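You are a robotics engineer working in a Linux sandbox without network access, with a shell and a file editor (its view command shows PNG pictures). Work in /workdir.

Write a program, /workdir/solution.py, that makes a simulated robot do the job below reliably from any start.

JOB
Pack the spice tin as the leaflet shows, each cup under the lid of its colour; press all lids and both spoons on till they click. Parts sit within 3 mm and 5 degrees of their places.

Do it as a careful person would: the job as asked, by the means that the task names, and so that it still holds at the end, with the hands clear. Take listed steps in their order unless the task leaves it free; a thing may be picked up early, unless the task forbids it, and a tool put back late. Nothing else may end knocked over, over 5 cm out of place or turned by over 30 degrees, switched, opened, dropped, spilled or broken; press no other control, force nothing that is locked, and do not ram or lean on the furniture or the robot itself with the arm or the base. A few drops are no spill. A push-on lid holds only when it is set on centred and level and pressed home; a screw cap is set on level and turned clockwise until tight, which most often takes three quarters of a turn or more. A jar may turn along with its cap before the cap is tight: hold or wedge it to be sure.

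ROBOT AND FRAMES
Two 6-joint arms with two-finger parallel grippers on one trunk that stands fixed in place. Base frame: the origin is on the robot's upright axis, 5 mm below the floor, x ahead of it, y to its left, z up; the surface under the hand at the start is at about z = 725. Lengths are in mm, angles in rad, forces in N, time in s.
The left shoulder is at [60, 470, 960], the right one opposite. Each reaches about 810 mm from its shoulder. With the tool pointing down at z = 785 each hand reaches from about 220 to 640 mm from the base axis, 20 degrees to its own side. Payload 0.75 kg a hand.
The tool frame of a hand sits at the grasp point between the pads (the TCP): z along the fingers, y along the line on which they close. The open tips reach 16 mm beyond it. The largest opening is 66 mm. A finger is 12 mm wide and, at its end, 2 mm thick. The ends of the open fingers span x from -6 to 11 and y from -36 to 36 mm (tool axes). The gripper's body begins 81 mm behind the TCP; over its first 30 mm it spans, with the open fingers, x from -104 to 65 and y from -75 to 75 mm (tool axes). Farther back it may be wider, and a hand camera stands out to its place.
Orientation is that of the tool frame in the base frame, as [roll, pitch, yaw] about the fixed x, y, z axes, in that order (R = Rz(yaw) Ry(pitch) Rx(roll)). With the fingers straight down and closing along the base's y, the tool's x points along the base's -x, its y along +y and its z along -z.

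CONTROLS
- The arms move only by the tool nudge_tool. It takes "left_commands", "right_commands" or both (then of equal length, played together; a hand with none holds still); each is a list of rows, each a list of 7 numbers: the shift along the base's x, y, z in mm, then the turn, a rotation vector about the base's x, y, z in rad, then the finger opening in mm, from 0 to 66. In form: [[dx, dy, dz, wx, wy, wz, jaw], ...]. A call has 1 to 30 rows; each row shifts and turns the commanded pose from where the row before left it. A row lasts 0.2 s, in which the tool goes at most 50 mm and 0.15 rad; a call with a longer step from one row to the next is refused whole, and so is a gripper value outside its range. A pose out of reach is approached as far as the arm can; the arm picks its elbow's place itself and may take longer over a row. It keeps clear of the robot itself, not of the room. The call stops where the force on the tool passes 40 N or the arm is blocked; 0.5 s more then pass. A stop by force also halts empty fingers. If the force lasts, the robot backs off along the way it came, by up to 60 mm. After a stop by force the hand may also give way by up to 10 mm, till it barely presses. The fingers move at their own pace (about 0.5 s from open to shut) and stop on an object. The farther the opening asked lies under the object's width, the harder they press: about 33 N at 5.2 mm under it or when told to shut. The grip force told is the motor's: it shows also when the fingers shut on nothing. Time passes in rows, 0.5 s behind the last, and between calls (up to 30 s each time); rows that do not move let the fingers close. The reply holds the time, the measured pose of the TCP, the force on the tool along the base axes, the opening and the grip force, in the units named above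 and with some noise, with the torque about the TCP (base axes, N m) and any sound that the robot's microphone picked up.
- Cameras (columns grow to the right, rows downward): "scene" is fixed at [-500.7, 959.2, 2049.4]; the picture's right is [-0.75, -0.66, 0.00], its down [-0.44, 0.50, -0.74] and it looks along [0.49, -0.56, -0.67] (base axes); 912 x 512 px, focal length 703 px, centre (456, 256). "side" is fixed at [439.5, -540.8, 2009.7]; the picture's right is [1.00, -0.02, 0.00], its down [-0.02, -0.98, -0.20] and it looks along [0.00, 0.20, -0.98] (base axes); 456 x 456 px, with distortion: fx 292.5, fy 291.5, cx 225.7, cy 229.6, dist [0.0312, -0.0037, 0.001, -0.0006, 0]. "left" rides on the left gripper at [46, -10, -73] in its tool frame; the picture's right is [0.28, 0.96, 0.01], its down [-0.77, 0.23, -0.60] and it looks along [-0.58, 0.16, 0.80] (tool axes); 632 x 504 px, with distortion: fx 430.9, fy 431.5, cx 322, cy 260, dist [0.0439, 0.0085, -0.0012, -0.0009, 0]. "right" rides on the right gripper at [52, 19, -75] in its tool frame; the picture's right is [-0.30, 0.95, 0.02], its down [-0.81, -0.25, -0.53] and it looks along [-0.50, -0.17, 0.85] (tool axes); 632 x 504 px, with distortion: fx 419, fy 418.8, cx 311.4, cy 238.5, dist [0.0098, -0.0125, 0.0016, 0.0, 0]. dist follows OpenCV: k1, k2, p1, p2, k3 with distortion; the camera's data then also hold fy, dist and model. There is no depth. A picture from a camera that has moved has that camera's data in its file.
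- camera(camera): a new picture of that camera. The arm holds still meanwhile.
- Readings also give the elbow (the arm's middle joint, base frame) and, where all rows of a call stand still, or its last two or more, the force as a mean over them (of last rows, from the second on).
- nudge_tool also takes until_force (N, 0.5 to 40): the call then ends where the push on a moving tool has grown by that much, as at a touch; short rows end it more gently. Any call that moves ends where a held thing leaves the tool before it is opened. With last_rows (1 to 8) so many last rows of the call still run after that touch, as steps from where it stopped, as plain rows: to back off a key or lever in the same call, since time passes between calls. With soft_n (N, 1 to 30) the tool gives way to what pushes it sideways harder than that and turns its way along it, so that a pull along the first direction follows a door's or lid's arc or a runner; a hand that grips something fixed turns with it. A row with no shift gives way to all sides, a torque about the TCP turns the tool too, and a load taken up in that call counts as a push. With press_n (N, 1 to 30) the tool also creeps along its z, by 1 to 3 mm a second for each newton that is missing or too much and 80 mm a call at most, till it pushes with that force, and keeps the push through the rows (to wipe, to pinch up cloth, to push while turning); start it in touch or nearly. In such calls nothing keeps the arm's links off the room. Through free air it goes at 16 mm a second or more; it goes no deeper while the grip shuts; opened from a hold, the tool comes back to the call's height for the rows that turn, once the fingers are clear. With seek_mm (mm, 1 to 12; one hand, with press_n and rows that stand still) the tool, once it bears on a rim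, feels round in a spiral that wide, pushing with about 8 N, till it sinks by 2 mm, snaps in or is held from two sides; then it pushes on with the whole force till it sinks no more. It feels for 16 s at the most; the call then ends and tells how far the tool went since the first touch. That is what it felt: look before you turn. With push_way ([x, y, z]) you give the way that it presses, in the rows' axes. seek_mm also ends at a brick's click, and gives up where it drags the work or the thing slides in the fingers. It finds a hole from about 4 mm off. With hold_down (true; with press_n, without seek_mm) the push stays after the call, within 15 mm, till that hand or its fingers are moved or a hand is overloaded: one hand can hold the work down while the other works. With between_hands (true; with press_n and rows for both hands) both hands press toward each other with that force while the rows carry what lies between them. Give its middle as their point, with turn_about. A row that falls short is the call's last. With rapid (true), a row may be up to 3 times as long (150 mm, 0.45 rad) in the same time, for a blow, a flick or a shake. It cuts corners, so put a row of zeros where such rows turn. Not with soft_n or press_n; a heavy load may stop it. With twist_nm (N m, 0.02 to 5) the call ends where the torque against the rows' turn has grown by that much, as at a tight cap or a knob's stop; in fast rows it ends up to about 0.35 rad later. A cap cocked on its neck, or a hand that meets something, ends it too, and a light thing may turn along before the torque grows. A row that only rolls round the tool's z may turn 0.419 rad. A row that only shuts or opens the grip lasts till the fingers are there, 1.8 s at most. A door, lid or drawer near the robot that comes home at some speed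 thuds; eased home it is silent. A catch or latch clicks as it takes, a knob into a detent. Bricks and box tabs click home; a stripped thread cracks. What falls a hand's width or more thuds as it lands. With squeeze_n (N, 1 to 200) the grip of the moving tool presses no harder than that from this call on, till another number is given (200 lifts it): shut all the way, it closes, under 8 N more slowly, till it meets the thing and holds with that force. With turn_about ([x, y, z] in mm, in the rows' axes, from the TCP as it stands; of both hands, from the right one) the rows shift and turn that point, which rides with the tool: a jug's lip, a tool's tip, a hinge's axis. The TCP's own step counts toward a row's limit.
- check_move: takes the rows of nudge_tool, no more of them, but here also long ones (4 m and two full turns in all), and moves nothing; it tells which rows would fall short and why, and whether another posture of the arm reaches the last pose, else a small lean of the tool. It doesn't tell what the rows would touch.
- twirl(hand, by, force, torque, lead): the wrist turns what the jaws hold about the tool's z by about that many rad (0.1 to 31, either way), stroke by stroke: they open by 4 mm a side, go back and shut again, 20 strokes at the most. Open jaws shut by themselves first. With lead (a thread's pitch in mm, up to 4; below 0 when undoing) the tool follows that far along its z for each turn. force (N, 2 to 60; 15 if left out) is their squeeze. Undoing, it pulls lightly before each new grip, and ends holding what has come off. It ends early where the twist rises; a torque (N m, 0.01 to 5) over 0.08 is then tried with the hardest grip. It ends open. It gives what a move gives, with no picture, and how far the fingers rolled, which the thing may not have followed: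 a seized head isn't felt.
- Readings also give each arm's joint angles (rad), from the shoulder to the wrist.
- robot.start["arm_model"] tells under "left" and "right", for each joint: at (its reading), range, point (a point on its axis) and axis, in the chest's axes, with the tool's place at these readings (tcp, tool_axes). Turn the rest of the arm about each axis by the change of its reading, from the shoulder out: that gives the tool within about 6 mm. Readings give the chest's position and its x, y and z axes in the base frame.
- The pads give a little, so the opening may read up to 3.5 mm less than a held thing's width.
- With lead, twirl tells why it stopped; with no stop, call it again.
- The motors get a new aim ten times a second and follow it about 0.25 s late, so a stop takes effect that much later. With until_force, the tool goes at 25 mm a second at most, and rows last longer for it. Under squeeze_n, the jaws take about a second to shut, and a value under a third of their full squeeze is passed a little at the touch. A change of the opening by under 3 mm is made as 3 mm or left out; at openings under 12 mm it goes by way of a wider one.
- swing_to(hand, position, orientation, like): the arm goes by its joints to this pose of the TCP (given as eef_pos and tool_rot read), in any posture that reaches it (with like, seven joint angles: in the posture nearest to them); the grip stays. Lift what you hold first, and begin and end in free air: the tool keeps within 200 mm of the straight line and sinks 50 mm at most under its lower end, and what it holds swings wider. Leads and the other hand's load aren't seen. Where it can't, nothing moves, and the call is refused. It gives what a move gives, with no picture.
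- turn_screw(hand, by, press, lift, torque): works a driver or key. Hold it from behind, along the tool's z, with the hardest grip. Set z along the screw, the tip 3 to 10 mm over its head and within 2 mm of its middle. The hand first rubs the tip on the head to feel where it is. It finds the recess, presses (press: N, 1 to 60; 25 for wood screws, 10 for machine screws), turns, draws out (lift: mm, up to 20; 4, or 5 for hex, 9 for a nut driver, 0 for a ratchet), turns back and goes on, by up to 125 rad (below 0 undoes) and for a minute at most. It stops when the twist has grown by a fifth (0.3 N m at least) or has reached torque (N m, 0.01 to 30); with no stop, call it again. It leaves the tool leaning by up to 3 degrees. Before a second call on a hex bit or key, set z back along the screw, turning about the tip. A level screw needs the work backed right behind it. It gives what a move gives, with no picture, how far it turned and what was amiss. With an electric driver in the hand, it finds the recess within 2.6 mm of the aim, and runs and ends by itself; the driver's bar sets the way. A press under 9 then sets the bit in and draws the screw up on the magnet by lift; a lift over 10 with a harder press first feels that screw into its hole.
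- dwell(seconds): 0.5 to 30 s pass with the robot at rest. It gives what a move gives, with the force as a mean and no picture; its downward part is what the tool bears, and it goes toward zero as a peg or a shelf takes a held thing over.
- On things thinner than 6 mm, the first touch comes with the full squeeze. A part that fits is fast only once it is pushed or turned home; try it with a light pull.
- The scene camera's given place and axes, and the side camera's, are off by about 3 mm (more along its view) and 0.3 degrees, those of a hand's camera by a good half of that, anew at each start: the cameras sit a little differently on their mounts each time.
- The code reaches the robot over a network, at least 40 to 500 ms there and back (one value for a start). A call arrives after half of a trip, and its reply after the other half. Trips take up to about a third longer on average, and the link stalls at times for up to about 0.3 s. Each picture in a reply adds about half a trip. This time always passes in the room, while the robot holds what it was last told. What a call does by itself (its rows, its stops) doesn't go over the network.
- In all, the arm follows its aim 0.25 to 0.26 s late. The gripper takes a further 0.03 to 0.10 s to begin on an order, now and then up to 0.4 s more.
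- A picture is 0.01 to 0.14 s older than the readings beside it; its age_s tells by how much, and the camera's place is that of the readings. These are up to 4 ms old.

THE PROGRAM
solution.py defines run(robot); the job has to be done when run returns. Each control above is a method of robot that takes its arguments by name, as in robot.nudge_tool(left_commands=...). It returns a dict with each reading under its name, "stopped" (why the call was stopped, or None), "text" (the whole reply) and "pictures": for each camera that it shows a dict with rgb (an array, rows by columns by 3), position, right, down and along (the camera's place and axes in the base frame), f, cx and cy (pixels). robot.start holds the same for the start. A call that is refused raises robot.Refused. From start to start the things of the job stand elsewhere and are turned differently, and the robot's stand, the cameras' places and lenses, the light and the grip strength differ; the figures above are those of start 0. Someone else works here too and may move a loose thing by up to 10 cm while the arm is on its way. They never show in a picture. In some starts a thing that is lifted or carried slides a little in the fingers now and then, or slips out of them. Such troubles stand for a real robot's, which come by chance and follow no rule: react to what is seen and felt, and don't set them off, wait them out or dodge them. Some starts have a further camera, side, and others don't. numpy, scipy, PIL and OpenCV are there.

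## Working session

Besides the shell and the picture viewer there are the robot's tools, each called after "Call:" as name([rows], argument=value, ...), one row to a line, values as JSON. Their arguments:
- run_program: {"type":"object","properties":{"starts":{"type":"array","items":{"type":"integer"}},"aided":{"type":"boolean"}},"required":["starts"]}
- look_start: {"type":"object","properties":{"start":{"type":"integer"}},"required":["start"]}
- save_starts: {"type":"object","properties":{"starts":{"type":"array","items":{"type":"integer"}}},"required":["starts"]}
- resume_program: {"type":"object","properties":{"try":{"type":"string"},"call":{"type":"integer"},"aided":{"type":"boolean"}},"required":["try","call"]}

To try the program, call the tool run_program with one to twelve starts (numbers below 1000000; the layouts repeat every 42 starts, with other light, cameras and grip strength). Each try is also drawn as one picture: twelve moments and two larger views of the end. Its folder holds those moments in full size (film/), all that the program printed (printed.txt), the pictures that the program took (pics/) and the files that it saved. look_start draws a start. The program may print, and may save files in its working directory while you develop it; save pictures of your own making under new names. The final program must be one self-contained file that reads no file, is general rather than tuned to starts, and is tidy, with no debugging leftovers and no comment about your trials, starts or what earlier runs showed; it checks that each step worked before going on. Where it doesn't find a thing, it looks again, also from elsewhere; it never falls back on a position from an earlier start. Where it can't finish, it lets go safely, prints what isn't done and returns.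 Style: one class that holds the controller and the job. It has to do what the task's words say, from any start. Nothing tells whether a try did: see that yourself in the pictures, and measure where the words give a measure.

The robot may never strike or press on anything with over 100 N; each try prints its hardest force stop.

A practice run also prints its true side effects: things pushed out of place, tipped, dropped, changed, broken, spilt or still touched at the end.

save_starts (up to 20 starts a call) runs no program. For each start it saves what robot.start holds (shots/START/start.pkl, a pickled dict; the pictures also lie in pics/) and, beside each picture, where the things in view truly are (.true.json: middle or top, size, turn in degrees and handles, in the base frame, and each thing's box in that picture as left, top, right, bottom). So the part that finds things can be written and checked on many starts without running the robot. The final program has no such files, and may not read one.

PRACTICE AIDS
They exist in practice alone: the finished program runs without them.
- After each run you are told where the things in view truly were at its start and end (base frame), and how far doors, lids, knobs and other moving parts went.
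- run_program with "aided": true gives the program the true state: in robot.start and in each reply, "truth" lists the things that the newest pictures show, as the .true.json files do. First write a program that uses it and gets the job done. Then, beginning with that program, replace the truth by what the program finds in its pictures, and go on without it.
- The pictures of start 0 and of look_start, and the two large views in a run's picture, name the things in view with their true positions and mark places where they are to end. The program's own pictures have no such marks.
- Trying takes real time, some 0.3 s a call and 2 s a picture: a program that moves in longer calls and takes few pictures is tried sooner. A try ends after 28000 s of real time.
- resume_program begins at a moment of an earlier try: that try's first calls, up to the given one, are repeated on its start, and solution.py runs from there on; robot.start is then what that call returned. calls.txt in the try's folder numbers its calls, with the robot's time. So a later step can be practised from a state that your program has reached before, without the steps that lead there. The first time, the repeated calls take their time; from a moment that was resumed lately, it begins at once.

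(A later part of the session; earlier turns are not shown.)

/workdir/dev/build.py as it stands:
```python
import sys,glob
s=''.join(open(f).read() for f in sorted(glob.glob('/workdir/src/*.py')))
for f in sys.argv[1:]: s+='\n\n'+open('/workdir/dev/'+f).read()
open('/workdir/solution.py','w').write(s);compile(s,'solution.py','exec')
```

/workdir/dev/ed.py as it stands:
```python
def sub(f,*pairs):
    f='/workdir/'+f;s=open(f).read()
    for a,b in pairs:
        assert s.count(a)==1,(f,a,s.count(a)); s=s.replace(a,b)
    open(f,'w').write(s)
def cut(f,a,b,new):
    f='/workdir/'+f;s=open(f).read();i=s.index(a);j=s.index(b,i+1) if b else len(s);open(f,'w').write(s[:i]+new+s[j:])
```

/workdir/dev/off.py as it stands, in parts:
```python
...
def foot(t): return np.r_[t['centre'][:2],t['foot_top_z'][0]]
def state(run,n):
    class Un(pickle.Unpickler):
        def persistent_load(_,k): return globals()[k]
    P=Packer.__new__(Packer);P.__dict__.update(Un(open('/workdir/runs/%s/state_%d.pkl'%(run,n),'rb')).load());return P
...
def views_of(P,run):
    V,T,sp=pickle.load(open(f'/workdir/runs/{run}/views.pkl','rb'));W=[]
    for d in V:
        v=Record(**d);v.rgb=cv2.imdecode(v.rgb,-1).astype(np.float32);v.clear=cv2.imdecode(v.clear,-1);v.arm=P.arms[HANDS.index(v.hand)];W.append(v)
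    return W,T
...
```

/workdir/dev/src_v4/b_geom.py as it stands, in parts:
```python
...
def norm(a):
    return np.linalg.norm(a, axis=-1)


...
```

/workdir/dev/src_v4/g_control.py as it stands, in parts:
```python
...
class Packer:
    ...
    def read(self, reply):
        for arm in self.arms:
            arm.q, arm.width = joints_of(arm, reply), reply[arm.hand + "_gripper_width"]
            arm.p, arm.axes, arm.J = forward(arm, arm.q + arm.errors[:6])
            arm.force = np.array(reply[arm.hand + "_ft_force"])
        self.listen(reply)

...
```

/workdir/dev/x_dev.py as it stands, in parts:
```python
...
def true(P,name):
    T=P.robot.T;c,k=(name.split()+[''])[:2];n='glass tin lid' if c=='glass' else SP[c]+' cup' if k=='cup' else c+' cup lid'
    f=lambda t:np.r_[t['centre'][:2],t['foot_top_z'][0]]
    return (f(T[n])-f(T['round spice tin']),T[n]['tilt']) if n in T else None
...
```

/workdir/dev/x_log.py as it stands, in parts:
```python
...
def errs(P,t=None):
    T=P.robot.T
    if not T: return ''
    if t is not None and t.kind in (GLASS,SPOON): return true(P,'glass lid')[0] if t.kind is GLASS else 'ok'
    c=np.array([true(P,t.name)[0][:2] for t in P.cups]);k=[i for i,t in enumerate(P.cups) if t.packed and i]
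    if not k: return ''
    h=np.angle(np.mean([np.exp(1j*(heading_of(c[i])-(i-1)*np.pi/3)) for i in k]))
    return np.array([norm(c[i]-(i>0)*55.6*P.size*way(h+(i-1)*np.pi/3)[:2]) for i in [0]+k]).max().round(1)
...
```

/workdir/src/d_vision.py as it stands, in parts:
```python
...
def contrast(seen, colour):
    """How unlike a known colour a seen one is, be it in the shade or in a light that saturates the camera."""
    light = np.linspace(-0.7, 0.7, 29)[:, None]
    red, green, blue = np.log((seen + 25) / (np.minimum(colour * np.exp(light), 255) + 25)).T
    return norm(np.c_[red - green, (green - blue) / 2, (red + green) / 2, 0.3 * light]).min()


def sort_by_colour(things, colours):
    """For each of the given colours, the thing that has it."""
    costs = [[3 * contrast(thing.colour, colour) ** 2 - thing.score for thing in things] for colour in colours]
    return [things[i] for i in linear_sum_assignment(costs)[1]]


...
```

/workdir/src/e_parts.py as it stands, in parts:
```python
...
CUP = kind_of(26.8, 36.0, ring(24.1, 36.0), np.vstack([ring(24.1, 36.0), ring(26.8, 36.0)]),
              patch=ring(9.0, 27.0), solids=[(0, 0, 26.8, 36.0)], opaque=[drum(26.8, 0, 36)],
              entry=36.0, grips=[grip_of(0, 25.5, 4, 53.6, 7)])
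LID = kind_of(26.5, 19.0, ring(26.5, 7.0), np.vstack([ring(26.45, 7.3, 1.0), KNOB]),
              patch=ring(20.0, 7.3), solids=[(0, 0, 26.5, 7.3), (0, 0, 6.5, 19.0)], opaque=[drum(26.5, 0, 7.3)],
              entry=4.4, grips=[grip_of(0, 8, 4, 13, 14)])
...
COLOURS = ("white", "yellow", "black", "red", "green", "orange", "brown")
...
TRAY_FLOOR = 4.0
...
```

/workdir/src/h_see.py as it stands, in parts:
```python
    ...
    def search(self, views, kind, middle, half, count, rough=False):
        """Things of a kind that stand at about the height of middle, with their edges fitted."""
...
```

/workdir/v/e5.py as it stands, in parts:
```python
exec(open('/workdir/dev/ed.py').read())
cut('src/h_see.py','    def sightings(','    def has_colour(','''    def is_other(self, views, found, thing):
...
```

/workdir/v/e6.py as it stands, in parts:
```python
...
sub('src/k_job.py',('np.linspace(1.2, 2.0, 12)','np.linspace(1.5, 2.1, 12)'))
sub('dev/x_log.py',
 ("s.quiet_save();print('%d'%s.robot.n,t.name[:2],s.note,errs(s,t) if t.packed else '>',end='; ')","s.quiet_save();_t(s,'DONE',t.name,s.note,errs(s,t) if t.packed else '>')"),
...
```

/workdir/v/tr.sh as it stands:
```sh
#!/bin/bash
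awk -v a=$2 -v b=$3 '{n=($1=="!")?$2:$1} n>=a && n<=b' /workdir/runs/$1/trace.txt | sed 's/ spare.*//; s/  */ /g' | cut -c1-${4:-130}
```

```bash
cd /workdir && ls runs/051_start44 | grep -v -E "^(fit_|view_|state_)"; grep -n -E "SEE|DONE" runs/051_start44/trace.txt | tail -32 | cut -c1-200; cat src/i_plan.py
```

```text
calls.txt
film
film.png
pics
printed.txt
solution.py
trace.txt
views.pkl
359:    408 SEE [ 433.2 -205.8  716.4] head 45.7 ti ye br [0.5 2.3 0.6 1.9 1.5 0.7 1.3]
383:    428 DONE yellow lid r1/0 1.3
398:    446 DONE black lid l6/30 >
410:    460 SEE [ 433.5 -204.8  716.2] head 45.8 ti ti bl or [0.5 1.1 0.8 1.8 1.5 1.4 1.4]
436:    482 DONE black lid r1/0 1.2
454:    501 DONE red lid l6/30 >
466:    515 SEE [ 433.8 -204.9  716.2] head 45.9 ti ti re gr or [0.5 1.1 0.7 1.1 0.6 1.1 1.5]
492:    536 SEE [ 433.6 -205.1  715.7] head 46.1 ti ti re gr or [0.5 1.2 0.7 1.4 0.6 1.3 1.7]
518:    560 DONE red lid r1/0 1.7
535:    579 DONE green lid l6/30 >
545:    593 SEE [ 433.7 -205.1  716.2] head 45.5 ti re gr [0.5 1.  0.8 1.8 0.8 1.8 1.1]
578:    623 DONE green lid r1/0 1.8
596:    642 DONE orange lid l6/30 >
608:    656 SEE [ 432.8 -205.7  715.8] head 45.5 ti or br [0.5 1.  0.8 1.8 0.4 1.8 1.1]
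635:    680 DONE orange lid r1/0 2.8
650:    699 DONE brown lid l7/42 >
661:    713 SEE [ 432.9 -205.2  715.8] head 45.2 ti br [0.5 1.1 1.  1.5 0.5 0.3 1. ]
690:    738 DONE brown lid r1/0 2.7
693:    742 SEE [ 434.2 -205.6  716.6] head 45.3 ti ti wh ye bl re gr or br [0.7 0.7 0.9 0.6 0.7 0.7 0.8]
704:    755 SEE [ 433.4 -205.8  716.7] head 45.1 ti ti re gr [0.7 0.6 1.1 1.1 1.4 0.8 0.7]
727:    774 DONE glass lid r1/36 [ 0.  0. 44.]
738:    787 SEE [ 433.7 -207.4  715.9] head 45.1 ti gl [0.7 0.6 1.1 1.1 1.4 0.8 0.7]
751:    799 SEE [ 432.3 -207.4  715.6] head 45.1 ti gl [0.7 0.6 1.1 1.1 1.4 0.8 0.7]
755:    799 DONE first spoon r4/36 >
765:    812 SEE [ 433.1 -206.2  715.8] head 45.1 ti gl [0.7 0.6 1.1 1.1 1.4 0.8 0.7]
785:    827 SEE [ 432.9 -206.1  716.1] head 45.1 ti gl [0.7 0.6 1.1 1.1 1.4 0.8 0.7]
801:    844 SEE [ 432.8 -206.8  716.2] head 45.1 ti gl [0.7 0.6 1.1 1.1 1.4 0.8 0.7]
815:    854 DONE first spoon r5/0 ok
829:    872 DONE second spoon r12/27 >
839:    885 SEE [ 433.  -206.2  716. ] head 45.1 ti gl [0.7 0.6 1.1 1.1 1.4 0.8 0.7]
859:    907 SEE [ 433.  -207.1  716. ] head 45.1 ti gl [0.7 0.6 1.1 1.1 1.4 0.8 0.7]
872:    916 DONE second spoon r3/0 ok

    # ------------------------------------------------------------ planning

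    def clearance(self, points, ignore):
        """How far each point is from the tin, the trays, the parts, the table and the robot's own stand."""
        def beside(across, above):
            return np.hypot(np.maximum(across, 0), np.maximum(above, 0)) + np.minimum(np.maximum(across, above), 0)

        z, middle = points[..., 2], points.reshape(-1, 3).mean(0)
        wall = np.abs(norm(points[..., :2] - self.tin.at[:2]) - (BORE + TIN.radius) / 2 * self.size) - 1.6
        gap = np.minimum(beside(wall, z - self.tin.at[2] - TIN.height * self.size), z - self.table + 1)
        gap = np.minimum(gap, beside(points[..., 0] - STAND[0], np.abs(z - STAND[1]) - STAND[2]))
        for tray in self.trays:
            gap = np.minimum(gap, beside(np.abs(self.outside(tray, points) + 4) - 3.5, z - self.table - tray.kind.height))
        for thing in self.parts:
            if thing is not ignore and norm((thing.at - middle)[:2]) < thing.kind.radius + 100:
                for x, y, radius, top in self.size * np.array(thing.kind.solids):
                    at = thing.at + thing.axes @ [x, y, 0]
                    gap = np.minimum(gap, beside(norm(points[..., :2] - at[:2]) - radius, z - at[2] - top))
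        return gap

    def pose_costs(self, arm, tips, axes, opening, ignore):
        """How awkward it is to have the fingertips at these places with these axes."""
        p = tips - axes @ TIP
        wrist = p - arm.tool_length * axes[..., 2] - arm.shoulder
        far = np.maximum(norm(wrist), norm(wrist + UP * 35))
        swing = np.abs(wrap(heading_of(axes[..., 1]) - np.pi / 2 - heading_of(wrist)))
        lean = np.arccos(-np.clip(axes[..., 2, 2], -1, 1))
        bend, rise = np.arccos(np.minimum(norm(wrist) / arm.span, 1)), np.arcsin(wrist[..., 2] / norm(wrist))
        pitch = np.arctan2(-axes[..., 2, 2], (axes[..., 2] * way(heading_of(wrist))).sum(-1)) - bend + rise
        cost = (4 * lean ** 2 + 300 * np.maximum(lean - 0.5, 0) ** 2 + 0.15 * swing ** 2
                + (np.maximum(far - 545, 0) / 22) ** 2 + (np.maximum(far - 570, 0) / 6) ** 2 + 30 * np.maximum(0.35 - pitch, 0))
        fine = (far < REACH) & (swing < 2.6) & (np.pi / 2 - bend - rise - arm.straight < arm.limits[1, 1] - 0.03)
        if fine.any():
            points = p[fine][:, None] + hand_points(opening) @ axes[fine].transpose(0, 2, 1)
            gap = np.minimum(self.clearance(points, ignore).min(1),
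                             np.maximum(self.clutter.query(points[:, -45:], distance_upper_bound=50)[0].min(1) / 6, 1))
            cost[fine] += 0.35 * np.maximum(4.5 - gap, 0) ** 2 + 20 * np.maximum(-gap, 0)
        return np.where(fine, cost, np.inf)

    def best_pose(self, tips, thing, opening=0.0, penalties=0.0):
        """The arm and the axes with which the fingertips best get to a place on a thing."""
        costs = np.array([self.pose_costs(arm, tips, POSES, opening, thing) + penalties for arm in self.arms])
        arm, pose = np.unravel_index(costs.argmin(), costs.shape)
        return self.arms[arm], POSES[pose]

    def grip_point(self, grip, site, axes):
        """Where the fingertips hold a thing at a site, with their lowest corner at the grip's height."""
        lean = axes[..., 2] @ site.axes * [1, 1, 0]
        point = self.size * np.array([grip.x, 0, grip.height]) + grip.ahead * lean + 5 * norm(lean)[..., None] * UP
        return site.at + point @ site.axes.T

    def grip_costs(self, arm, thing, site):
        """The ways to hold a thing at a site, by heading and lean: their grips, axes and costs."""
        ways = []
        for grip in thing.kind.grips:
            axes = site.axes @ grip.axes
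            tips = self.grip_point(grip, site, axes) + UP * (CUP.height + 3 - grip.height) * (thing.kind is CUP and site.packed)
            costs = self.pose_costs(arm, tips, axes, grip.width * self.size + (3 if site is thing else grip.room), thing)
            ways.append(([grip] * len(axes), axes, costs + (np.inf if ways and site.packed else 0)))
        grips, axes, costs = map(np.concatenate, zip(*ways))
        return Record(arm=arm, site=site, grips=grips, axes=axes, costs=costs)

    def opening_for(self, thing, width, tips, axes):
        """The fingertips' place and opening that keep best clear of both a thing and what is around it."""
        def cost(sides):
            hand = hand_points(width + sum(sides)) - TIP + [0, (sides[1] - sides[0]) / 2, 0]
            gap = self.clearance(tips + hand @ axes.T, thing).min()
            return sum(max(6 - room, 0) ** 2 for room in (gap, *sides)) + 100 * (width + sum(sides) > OPEN)

        sides = min(product((1.5, 2.5, 3.5, 4.5, 6), repeat=2), key=cost)
        return tips + (sides[1] - sides[0]) / 2 * axes[:, 1], width + sum(sides)

    @staticmethod
    def best_carry(thing, taking, leaving):
        """The cheapest way to take a thing and to leave it with the same hold on it."""
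        total = taking.costs[:, None] + leaving.costs
        if thing.kind in (GLASS, SPOON):
            total[~np.eye(len(total), dtype=bool)] = np.inf
        take, leave, lean = np.unravel_index(total.argmin(), total.shape)
        return Record(cost=total.min(), arm=taking.arm, site=leaving.site, grip=taking.grips[take],
                      take=taking.axes[take, lean], leave=leaving.axes[leave, lean])

    def overhang(self, places):
        """How far places lie beyond the part of the table that is worked on."""
        return (places[:, :2] @ self.area[:, :2].T + self.area[:, 2]).max(1)

    def free_spots(self, radius, ignore):
        """Level places on the table or a tray with nothing within radius."""
        spots = np.mgrid[200:720:5, -600:600:5, self.table:self.table + 1].reshape(3, -1).T
        rims = np.min([self.outside(tray, spots) for tray in self.trays], 0)
        spots[:, 2] += TRAY_FLOOR * (rims < 0)
        free = self.overhang(spots) < -12 - 0.8 * radius
        free &= np.abs(rims + 6) > radius + 6
        for thing in self.parts + [self.tin]:
            if thing is not ignore and not (thing.packed and ignore is self.tin):
                for x, y, reach, _ in self.size * np.array(thing.kind.solids):
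                    free &= norm((spots - thing.at - thing.axes @ [x, y, 0])[:, :2]) > radius + reach
        return spots[free]

    def resting_spots(self, thing, first, second):
        """A few free spots at which one arm might leave a thing for another."""
        spots = self.free_spots(thing.kind.radius * self.size + 5, thing)
        for favour in (0, 50, -50):
            if len(spots):
                far = np.maximum(norm((spots - first.shoulder)[:, :2]) + favour, norm((spots - second.shoulder)[:, :2]) - favour)
                spot = spots[np.argmin(np.maximum(far, 520) + 0.05 * norm(spots - thing.at))]
                spots = spots[norm(spots - spot) > 20]
                yield spot

    def detours(self, thing, taking, arm):
        """Carries of a thing to resting sites, each with the ways in which an arm can take it on from there."""
        headings = np.arange(24 if thing.kind in (GLASS, SPOON) else 1) * np.pi / 12
        for spot, heading in product(self.resting_spots(thing, taking.arm, arm), headings):
            site = Record(at=spot, axes=turn(UP * heading), packed=False)
            yield self.best_carry(thing, taking, self.grip_costs(taking.arm, thing, site)), self.grip_costs(arm, thing, site)

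    def plans(self, thing, goals):
        """For each goal, the next carry that brings a thing there, straight or by way of a resting site."""
        takings, known = [self.grip_costs(arm, thing, thing) for arm in self.arms], {}
        for goal in goals:
            ends = [self.grip_costs(arm, thing, goal) for arm in self.arms]
            best = cheapest(self.best_carry(thing, *pair) for pair in zip(takings, ends))
            for taking, end in product(takings, ends):
                if taking.costs.min() + DETOUR + end.costs.min() < best.cost:
                    if (taking, end.arm) not in known:
                        known[taking, end.arm] = list(self.detours(thing, taking, end.arm))
                    for carry, onward in known[taking, end.arm]:
                        cost = carry.cost + DETOUR + self.best_carry(thing, onward, end).cost
                        best = cheapest([best, carry.but(cost=cost)])
            yield best

    def place_for_tin(self):
        """Where the tin is handiest for both arms, or where it stands if that is nearly as good."""
        def strain(distance):
            return (np.maximum(distance - 600, 0) / 30) ** 2 + (np.maximum(distance - 680, 0) / 8) ** 2

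        def distances(places):
            return [norm((places - arm.shoulder)[..., :2]) for arm in self.arms]

        spots = self.free_spots(TIN.radius * self.size + 3, self.tin)
        spots = spots[(norm(spots - self.tin.at) < SHIFT) & (spots[:, 0] > 300) & (spots[:, 2] == self.table)]
        spots, rests = np.vstack([self.tin.at, spots]), self.free_spots(CUP.radius * self.size + 6, self.tin)
        rests = rests[np.argsort(np.max(distances(rests), 0))[:600]]
        covered = norm(spots[:, None] - rests) < (TIN.radius + CUP.radius) * self.size + 10
        relay = DETOUR + np.where(covered, np.inf, sum(map(strain, distances(rests)))).min(1)
        right, left = distances(spots)
        costs = 2 * np.minimum(strain(left), strain(np.maximum(right, distances(self.glass.at)[0] - 20)))
        for own, other, ahead in ((right, left, 50), (right, left, 90), (left, right, 0), (left, right, 50)):
            costs += np.minimum(strain(own + ahead), strain(other + ahead) + relay)
        costs[0] -= 10 if self.tops() else 1.5
        return spots[np.argmin(costs + 0.03 * norm(spots - self.tin.at))]

    def choose_heading(self):
        """Turns the ring of cups, and the clips with it, to where the arms get at them best."""
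        headings, sites = np.arange(24) * np.pi / 12, []
        for self.heading in headings:
            goals = [self.goals(thing)[0] for thing in self.cups[1:] + [self.glass]]
            sites.append(goals + 2 * self.clips(goals[-1]))
        things, parts, self.parts = self.cups[1:] + [self.glass] + self.spoons + self.spoons[::-1], self.parts, self.spoons
        costs = np.array([[min(carry.cost, HOPELESS) for carry in self.plans(*pair)] for pair in zip(things, zip(*sites))])
        totals = costs[:-4].sum(0) + [costs[-4:-2].sum(0), costs[-2:].sum(0)]
        swap, best = np.unravel_index(totals.argmin(), totals.shape)
        self.parts, self.heading, self.spoons = parts, headings[best], self.spoons[::-1] if swap else self.spoons
```

```bash
cd /workdir && for s in 43 44 46 48 49 50 51 54 55 59 62 64; do grep -B1 "lid caught on" runs/051_start$s/trace.txt | grep -v "^--" | paste - - | sed -e 's/  */ /g' -e "s/^/$s/" | cut -c1-120; done; bash v/tr.sh 051_start46 385 440 170
```

```text
43 405 GUIDE [ 0. -0.2 4.1] to [1.] calls 1	 405 TROUBLE put the black lid caught on an edge
43 523 GUIDE [ 0.5 -0.9 4.4] to [1.] calls 1	 523 TROUBLE put the orange lid caught on an edge
43 576 GUIDE [ 1.6 -1. 6.1] to [1.] calls 1	 576 TROUBLE put the orange lid caught on an edge
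44 532 GUIDE [1.6 1.5 5.2] to [1.] calls 1	 532 TROUBLE put the red lid caught on an edge
46 415 GUIDE [ 0.5 -0.4 5.4] to [1.] calls 1	 415 TROUBLE put the black lid caught on an edge
46 551 GUIDE [ 2.1 -2.2 4.3] to [1.] calls 1	 551 TROUBLE put the green lid caught on an edge
48 378 GUIDE [ 1. -3.3 6.1] to [1.] calls 1	 378 TROUBLE put the yellow lid caught on an edge
48 564 GUIDE [ 0.5 -1.4 5.6] to [1.] calls 1	 564 TROUBLE put the brown lid caught on an edge
48 575 GUIDE [ 0.3 -1.7 5.1] to [1.] calls 1	 575 TROUBLE put the brown lid caught on an edge
49 445 GUIDE [1.4 0.7 3.9] to [1.] calls 1	 445 TROUBLE put the black lid caught on an edge
50 479 GUIDE [0.9 1.7 4.7] to [1.] calls 1	 479 TROUBLE put the red lid caught on an edge
50 528 GUIDE [ 1.5 -1. 4.8] to [1.] calls 1	 528 TROUBLE put the green lid caught on an edge
51 528 GUIDE [-0.1 -0.6 5. ] to [1.] calls 1	 528 TROUBLE put the green lid caught on an edge
54 454 GUIDE [ 1.6 -0.9 5.2] to [1.] calls 1	 454 TROUBLE put the black lid caught on an edge
54 501 GUIDE [ 0.7 -0.5 5.2] to [1.] calls 1	 501 TROUBLE put the black lid caught on an edge
55 369 GUIDE [ 1.3 -1.6 5.2] to [1.] calls 1	 369 TROUBLE put the yellow lid caught on an edge
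55 515 GUIDE [1.9 1.4 4.2] to [1.] calls 1	 515 TROUBLE put the red lid caught on an edge
55 587 GUIDE [1.4 0.7 4.7] to [1.] calls 1	 587 TROUBLE put the green lid caught on an edge
59 378 GUIDE [ 1.1 -2.3 5.2] to [1.] calls 1	 378 TROUBLE put the yellow lid caught on an edge
 385 HOLD black lid w 11.0 [-0.3 0.4 0.1] [ -6.1 -11.3 0.4]
386 710.6 l goal [352.4 -8.2 824.8] miss [-0.2 3.4 -2. ] [4.7 2. 1.5] F [-8.6 17.4 1.4] w 11.0
 387 HOLD black lid w 11.0 [0. 0.1 0.1] [ 1.8 -1.5 -0.1]
 387 SEE [309.8 16. 719.2] head 211.9 ti wh bl gr [0.6 0.3 0.7 0.9 1.1 1.2 0.8]
388 712.8 l goal [312.2 -36. 817. ] miss [ 1.5 2.2 -0.2] [ 0.9 -2.8 0.8] F [-9.7 22.4 0.7] w 11.0
389 714.5 l goal [312.2 -37. 795.8] miss [ 1.7 -5.3 4.8] [-12.2 -8. 2.4] F [ 1.4 -5.2 5.1] w 11.0
 389 GUIDE [ 1.9 -5.7 21. ] to [16.3] calls 1
390 716.1 l goal [312.3 -39.2 792.8] miss [ 1.2 -1.7 3.3] [-7.9 -5. 0.4] F [-2. 2.7 5.6] w 11.0
391 717.8 l goal [312.2 -39. 790.4] miss [ 1. -1.1 2. ] [ 4.8 1.8 -1.9] F [ 2.8 -3.6 8.9] w 11.0
392 719.2 l goal [312.2 -39.1 787.8] miss [ 0.3 0.5 -1.5] [ 1.6 0.1 -0.4] F [ 2.8 -5. 4.5] w 11.0
 392 GUIDE [0.3 0.5 2.5] to [2] calls 3
 393 GUIDE [-0.6 0.3 3.3] to [1.] calls 1
 393 PRESS0 [-0.6 0.3 3.3] F [-2.6 1.1 9.7]
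 394 PRESS [-0.4 -0. 2.9] F [ 0.5 1.2 11.3] 11.0 None
 395 PRESS [-0.1 -0.2 2.5] F [ 2.2 0.5 14.1] 11.0 None
 396 PRESS [ 0.1 -0.4 1.7] F [13.1 -0.3 15.7] 11.0 None
 397 PRESS [ 0.2 -0.6 1.3] F [-2.1 0.4 16.6] 11.0 None
 398 PRESS [-0.1 -0.2 0.8] F [-1.6 0.4 18.5] 11.0 None
 399 PRESS [-0.1 -0.1 0.1] F [-7.2 -0.1 20. ] 11.0 None
 400 PRESS [-0.2 -0. 0. ] F [-16.4 1.5 20.8] 11.0 None
 401 PRESS [-0.4 0.1 -0.1] F [-14.5 0.7 26.4] 11.0 None
 402 PRESS [-0.2 0. -0.3] F [18.3 0.7 29.2] 11.0 None
 403 PRESS [-0.3 0.1 -0.3] F [-5. 1. 29.7] 11.0 None
 404 PRESS [-0.3 0.1 -0.2] F [ 8.5 0.2 31.8] 11.0 None
 ! 405 {'stopped': 'stopped in row 2 (left hand): the force on the tool passed its limit at 40 N (the readings are from after the stop); the commanded pose is now the mea
 405 PRESS [-0.3 -0.3 -0.1] F [16.4 -0.9 3.2] 11.0 None
 405 TROUBLE _press the left arm was stopped: stopped in row 2 (left hand): the force on the tool passed its limit at 40 N (the readings are from after the stop); the com
 405 TROUBLE put the black lid did not click
406 735.0 l goal [311.8 -39.3 825. ] miss [-1.3 2.1 -5.6] [ 9.5 4.4 -2.8] F [-1.2 2.3 -7.8] w 11.0
 407 HOLD black lid w 11.0 [-3.2 -0.1 -2.7] [ 3.2 -184.1 0.1]
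408 736.7 l goal [351.9 -8.2 825. ] miss [ 0.6 -1.8 -1. ] [ 1.9 0.8 -2.4] F [ 11.9 -22.7 -5.7] w 11.0
 409 HOLD black lid w 11.0 [-0.1 0. 0.1] [ 2.3 -2.7 0.1]
 409 SEE [309.6 15.6 719. ] head 211.4 ti bl re gr [0.6 0.7 4.5 1.1 1.3 1.2 0.5]
410 739.6 l goal [312.5 -37.3 813.7] miss [-1.1 2.9 -4.7] [9. 2.9 1.1] F [-12.6 28. 0.9] w 11.0
411 741.3 l goal [312.6 -38.5 792.3] miss [ 1. -0.3 -1.2] [4. 2.1 0.5] F [-12.5 26.7 2.4] w 11.0
 411 GUIDE [ 0.9 -0.2 15.1] to [16.3] calls 1
412 743.1 l goal [312.6 -40.5 789.4] miss [-1. -0.2 1.2] [ 2.4 0.2 -2.1] F [ 9.8 -19.6 -5.3] w 11.0
413 744.3 l goal [312.6 -40.5 786.9] miss [-0.9 -0.5 -1.7] [-1.1 2.8 0.1] F [-13. 24.8 3.3] w 11.0
414 745.4 l goal [312.7 -40.5 784.4] miss [-0.1 -0.3 -2.2] [ 0. -0.6 -2.3] F [-11.8 23.1 3.1] w 11.0
 414 GUIDE [-0. -0.3 1.8] to [2] calls 3
 415 GUIDE [ 0.5 -0.4 5.4] to [1.] calls 1
 415 TROUBLE put the black lid caught on an edge
416 748.9 l goal [313.1 -40.9 821.7] miss [-0.1 -0.4 -2.7] [ 4.4 6.5 -2.8] F [-0.7 2.8 -7.7] w 11.0
 417 HOLD black lid w 11.0 [ 0. 0. -0.] [-1.5 0.5 -0.1]
418 751.0 l goal [350.6 -5.7 822. ] miss [-0.9 0.9 -1.6] [ 4.2 0.8 -1. ] F [ 12.4 -21.5 -4. ] w 11.0
 419 HOLD black lid w 11.0 [-0. 0. -0.] [ 1.6 -2.2 0.1]
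 419 SEE [309.9 15.4 719.3] head 211.4 ti wh bl gr [2.4 0.7 4.5 1.1 1.4 1.2 0.5]
420 754.0 l goal [313.3 -36. 813.7] miss [-1. 3.1 -5.6] [ 6.6 3.3 -4.6] F [-11.5 27.9 0.7] w 11.0
421 755.7 l goal [313.4 -37.1 792.7] miss [ 0.2 -0.2 0.2] [3.1 1.3 0.2] F [-4.8 11.4 3.7] w 11.0
 421 GUIDE [ 0.1 -0.1 16.5] to [16.3] calls 1
422 756.9 l goal [313.5 -39.3 789.7] miss [ 0.9 0.4 -0.7] [3.5 2.9 1. ] F [-13. 29.4 1.6] w 11.0
423 759.1 l goal [313.4 -39. 787.2] miss [-0.1 -0.1 -0.5] [-1.8 1.8 -1.2] F [ 15.3 -31.2 -5.1] w 11.0
424 760.4 l goal [313.5 -39. 784.7] miss [-0.2 0.2 -1.3] [1.9 0.6 0.1] F [-4.2 7.7 3.5] w 11.0
 425 GUIDE [-0.3 0.4 2.3] to [2] calls 4
 426 GUIDE [-0.2 0.5 5.1] to [1.] calls 1
 426 PRESS0 [-0.2 0.5 5.1] F [-16. 0.4 7.8]
 427 PRESS [ 1.8 -0.6 4.7] F [-15. 0.6 8.8] 11.0 None
 428 PRESS [ 1. -0.5 4.4] F [20.9 0.6 14.2] 11.0 None
 429 PRESS [ 1.3 -0.5 4.3] F [ 8.5 0.3 13.9] 11.0 None
 430 PRESS [ 0.4 -0.1 4.5] F [-21.2 0.7 14.5] 11.0 None
 431 PRESS [ 0.3 -0.1 4.3] F [-14.4 1.2 18.1] 11.0 None
 432 PRESS [0.1 0.1 3.7] F [-17.8 -0.4 20.9] 11.3 None
 433 PRESS [-0.3 0.2 3.5] F [10.8 0.8 23.6] 11.3 None
 434 PRESS [-0.6 0.2 3.1] F [-17.4 1.6 25.4] 11.3 None
 435 PRESS [-0.6 0.5 3. ] F [-24.6 0.5 27.7] 11.3 None
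 436 PRESS [-0.6 0.6 3.1] F [-12. 1.2 30.1] 11.3 None
 ! 437 {'stopped': 'stopped in row 2 (left hand): the force on the tool passed its limit at 40 N (the readings are from after the stop); the commanded pose is now the mea
 437 PRESS [-0.7 0.2 3.4] F [24.8 -0.6 2.1] 11.3 None
 437 TROUBLE _press the left arm was stopped: stopped in row 2 (left hand): the force on the tool passed its limit at 40 N (the readings are from after the stop); the com
 437 TROUBLE put the black lid did not click
438 776.7 l goal [312.6 -38.9 820.8] miss [-0.7 0.9 -3.7] [ 6.1 2.5 -1.4] F [ 6.9 -14.6 -6.9] w 11.0
439 781.0 l goal [456.8 458.9 821.1] miss [-4.2 1.6 -5.2] [-0.1 14.5 -3.6] F [-12.3 -1.4 3.3] w 11.0
 440 HOLD black lid w 11.0 [-1.2 0.2 0.5] [ -16.3 -112.8 -1.7]
```

```bash
cd /workdir && cat > dev/a_col2.py <<'E'
exec(open('/workdir/dev/off.py').read())
SP=dict(zip(COLOURS,'salt turmeric mustard chilli cardamom masala cumin'.split()))
seen=set()
for f in sorted(glob.glob('/workdir/runs/*/views.pkl'))[::-1]:
    run=f.split('/')[-2]
    if int(run[:3])<30 or run[4:] in seen: continue
    try:
        n=min(int(g.split('_')[-1][:-4]) for g in glob.glob(f'/workdir/runs/{run}/state_*.pkl'));P=state(run,n);V,T=views_of(P,run)
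    except Exception as e: continue
    seen.add(run[4:]);off=P.tin.at-foot(T['round spice tin']);o=[]
    for what,kind,half in (('cup',CUP,260),('lid',LID,330)):
        F=P.search(V,kind,np.r_[P.trays[kind is not CUP].at[:2],P.table+TRAY_FLOOR],half,9,True);S=sort_by_colour(F,kind.colours)
        tp=np.array([foot(T[SP[c]+' cup' if what=='cup' else c+' cup lid'])+off for c in COLOURS])
        o.append('%s %d err %.1f minscore %.2f maxcontrast %.2f extra %s'%(what,len(F),norm((tp-[t.at for t in S])[:,:2]).max(),min(t.score for t in S),max(contrast(t.colour,c) for t,c in zip(S,kind.colours)),[round(float(t.score),2) for t in F if t not in S]))
    print(run,*o)
E
time python dev/a_col2.py
```

```text
051_start64 cup 7 err 5.9 minscore 0.72 maxcontrast 0.08 extra [] lid 7 err 9.5 minscore 0.59 maxcontrast 0.14 extra []
051_start62 cup 7 err 1.3 minscore 0.76 maxcontrast 0.11 extra [] lid 7 err 0.9 minscore 0.70 maxcontrast 0.08 extra []
051_start59 cup 7 err 3.7 minscore 0.69 maxcontrast 0.07 extra [] lid 7 err 5.2 minscore 0.65 maxcontrast 0.10 extra []
051_start55 cup 7 err 1.7 minscore 0.64 maxcontrast 0.15 extra [] lid 7 err 3.8 minscore 0.63 maxcontrast 0.06 extra []
051_start54 cup 7 err 2.6 minscore 0.63 maxcontrast 0.20 extra [] lid 7 err 4.0 minscore 0.72 maxcontrast 0.10 extra []
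051_start51 cup 7 err 0.8 minscore 0.68 maxcontrast 0.18 extra [] lid 7 err 0.9 minscore 0.60 maxcontrast 0.13 extra []
051_start50 cup 7 err 6.7 minscore 0.69 maxcontrast 0.13 extra [] lid 7 err 10.6 minscore 0.64 maxcontrast 0.13 extra []
051_start49 cup 7 err 1.1 minscore 0.72 maxcontrast 0.16 extra [] lid 7 err 1.3 minscore 0.59 maxcontrast 0.08 extra []
051_start48 cup 7 err 3.0 minscore 0.58 maxcontrast 0.16 extra [] lid 7 err 4.8 minscore 0.60 maxcontrast 0.14 extra []
051_start46 cup 7 err 1.5 minscore 0.56 maxcontrast 0.18 extra [] lid 7 err 2.5 minscore 0.61 maxcontrast 0.12 extra []
051_start44 cup 7 err 1.5 minscore 0.62 maxcontrast 0.16 extra [] lid 7 err 2.0 minscore 0.60 maxcontrast 0.12 extra []
051_start43 cup 7 err 1.9 minscore 0.72 maxcontrast 0.20 extra [] lid 7 err 2.2 minscore 0.62 maxcontrast 0.10 extra []
050_start5 cup 7 err 2.8 minscore 0.77 maxcontrast 0.13 extra [] lid 7 err 2.8 minscore 0.66 maxcontrast 0.13 extra []
050_start35 cup 7 err 3.9 minscore 0.59 maxcontrast 0.22 extra [] lid 7 err 6.4 minscore 0.71 maxcontrast 0.14 extra []
050_start30 cup 7 err 3.1 minscore 0.69 maxcontrast 0.09 extra [] lid 7 err 6.5 minscore 0.69 maxcontrast 0.14 extra []
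050_start27 cup 7 err 3.8 minscore 0.67 maxcontrast 0.06 extra [] lid 7 err 5.5 minscore 0.56 maxcontrast 0.09 extra []
050_start26 cup 7 err 1.1 minscore 0.77 maxcontrast 0.13 extra [] lid 7 err 1.6 minscore 0.62 maxcontrast 0.12 extra []
050_start23 cup 7 err 5.4 minscore 0.67 maxcontrast 0.12 extra [] lid 7 err 7.0 minscore 0.67 maxcontrast 0.11 extra []
050_start18 cup 7 err 1.3 minscore 0.56 maxcontrast 0.19 extra [] lid 7 err 1.9 minscore 0.70 maxcontrast 0.22 extra []
050_start14 cup 7 err 3.2 minscore 0.60 maxcontrast 0.07 extra [] lid 7 err 6.5 minscore 0.65 maxcontrast 0.06 extra []
049_start34 cup 7 err 2.1 minscore 0.65 maxcontrast 0.21 extra [] lid 7 err 3.6 minscore 0.60 maxcontrast 0.08 extra []
049_start3 cup 7 err 0.8 minscore 0.65 maxcontrast 0.15 extra [] lid 7 err 1.4 minscore 0.67 maxcontrast 0.12 extra []
049_start29 cup 7 err 3.6 minscore 0.61 maxcontrast 0.10 extra [] lid 7 err 4.4 minscore 0.65 maxcontrast 0.16 extra []
049_start25 cup 7 err 1.6 minscore 0.56 maxcontrast 0.13 extra [] lid 7 err 1.8 minscore 0.70 maxcontrast 0.20 extra []
049_start21 cup 7 err 1.3 minscore 0.70 maxcontrast 0.13 extra [] lid 7 err 2.7 minscore 0.56 maxcontrast 0.08 extra []
049_start11 cup 7 err 1.7 minscore 0.68 maxcontrast 0.24 extra [] lid 7 err 2.5 minscore 0.59 maxcontrast 0.24 extra []
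048_start10 cup 7 err 1.7 minscore 0.66 maxcontrast 0.12 extra [] lid 7 err 1.2 minscore 0.64 maxcontrast 0.14 extra []
046_start28 cup 7 err 2.5 minscore 0.64 maxcontrast 0.14 extra [] lid 7 err 4.5 minscore 0.62 maxcontrast 0.11 extra []
046_start24 cup 7 err 2.3 minscore 0.65 maxcontrast 0.07 extra [] lid 7 err 5.6 minscore 0.65 maxcontrast 0.09 extra []
046_start19 cup 7 err 2.0 minscore 0.63 maxcontrast 0.14 extra [] lid 7 err 3.8 minscore 0.69 maxcontrast 0.32 extra []
046_start16 cup 7 err 6.0 minscore 0.64 maxcontrast 0.17 extra [] lid 7 err 9.5 minscore 0.65 maxcontrast 0.21 extra []
046_start15 cup 7 err 0.6 minscore 0.57 maxcontrast 0.16 extra [] lid 7 err 2.3 minscore 0.69 maxcontrast 0.09 extra []
046_start0 cup 7 err 1.0 minscore 0.66 maxcontrast 0.21 extra [] lid 7 err 1.7 minscore 0.67 maxcontrast 0.05 extra []
032_start36 cup 7 err 4.5 minscore 0.65 maxcontrast 0.10 extra [] lid 7 err 7.5 minscore 0.42 maxcontrast 0.10 extra []
real	1m53.538s
user	3m8.101s
sys	0m1.964s
```

```bash
cd /workdir && cat > /tmp/e.py <<'E'
exec(open('/workdir/dev/ed.py').read())
sub('dev/x_log.py',("c=np.array([true(P,t.name)[0][:2] for t in P.cups])","c=np.array([true(P,(l if l.packed else t).name)[0][:2] for t,l in zip(P.cups,P.lids)])"))
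E
python /tmp/e.py; python dev/build.py x_dev.py x_log.py; rm -rf runs/0[0-3]*/pics runs/0[0-3]*/view_*.pkl; du -sh runs
```

```text
11G	runs
```

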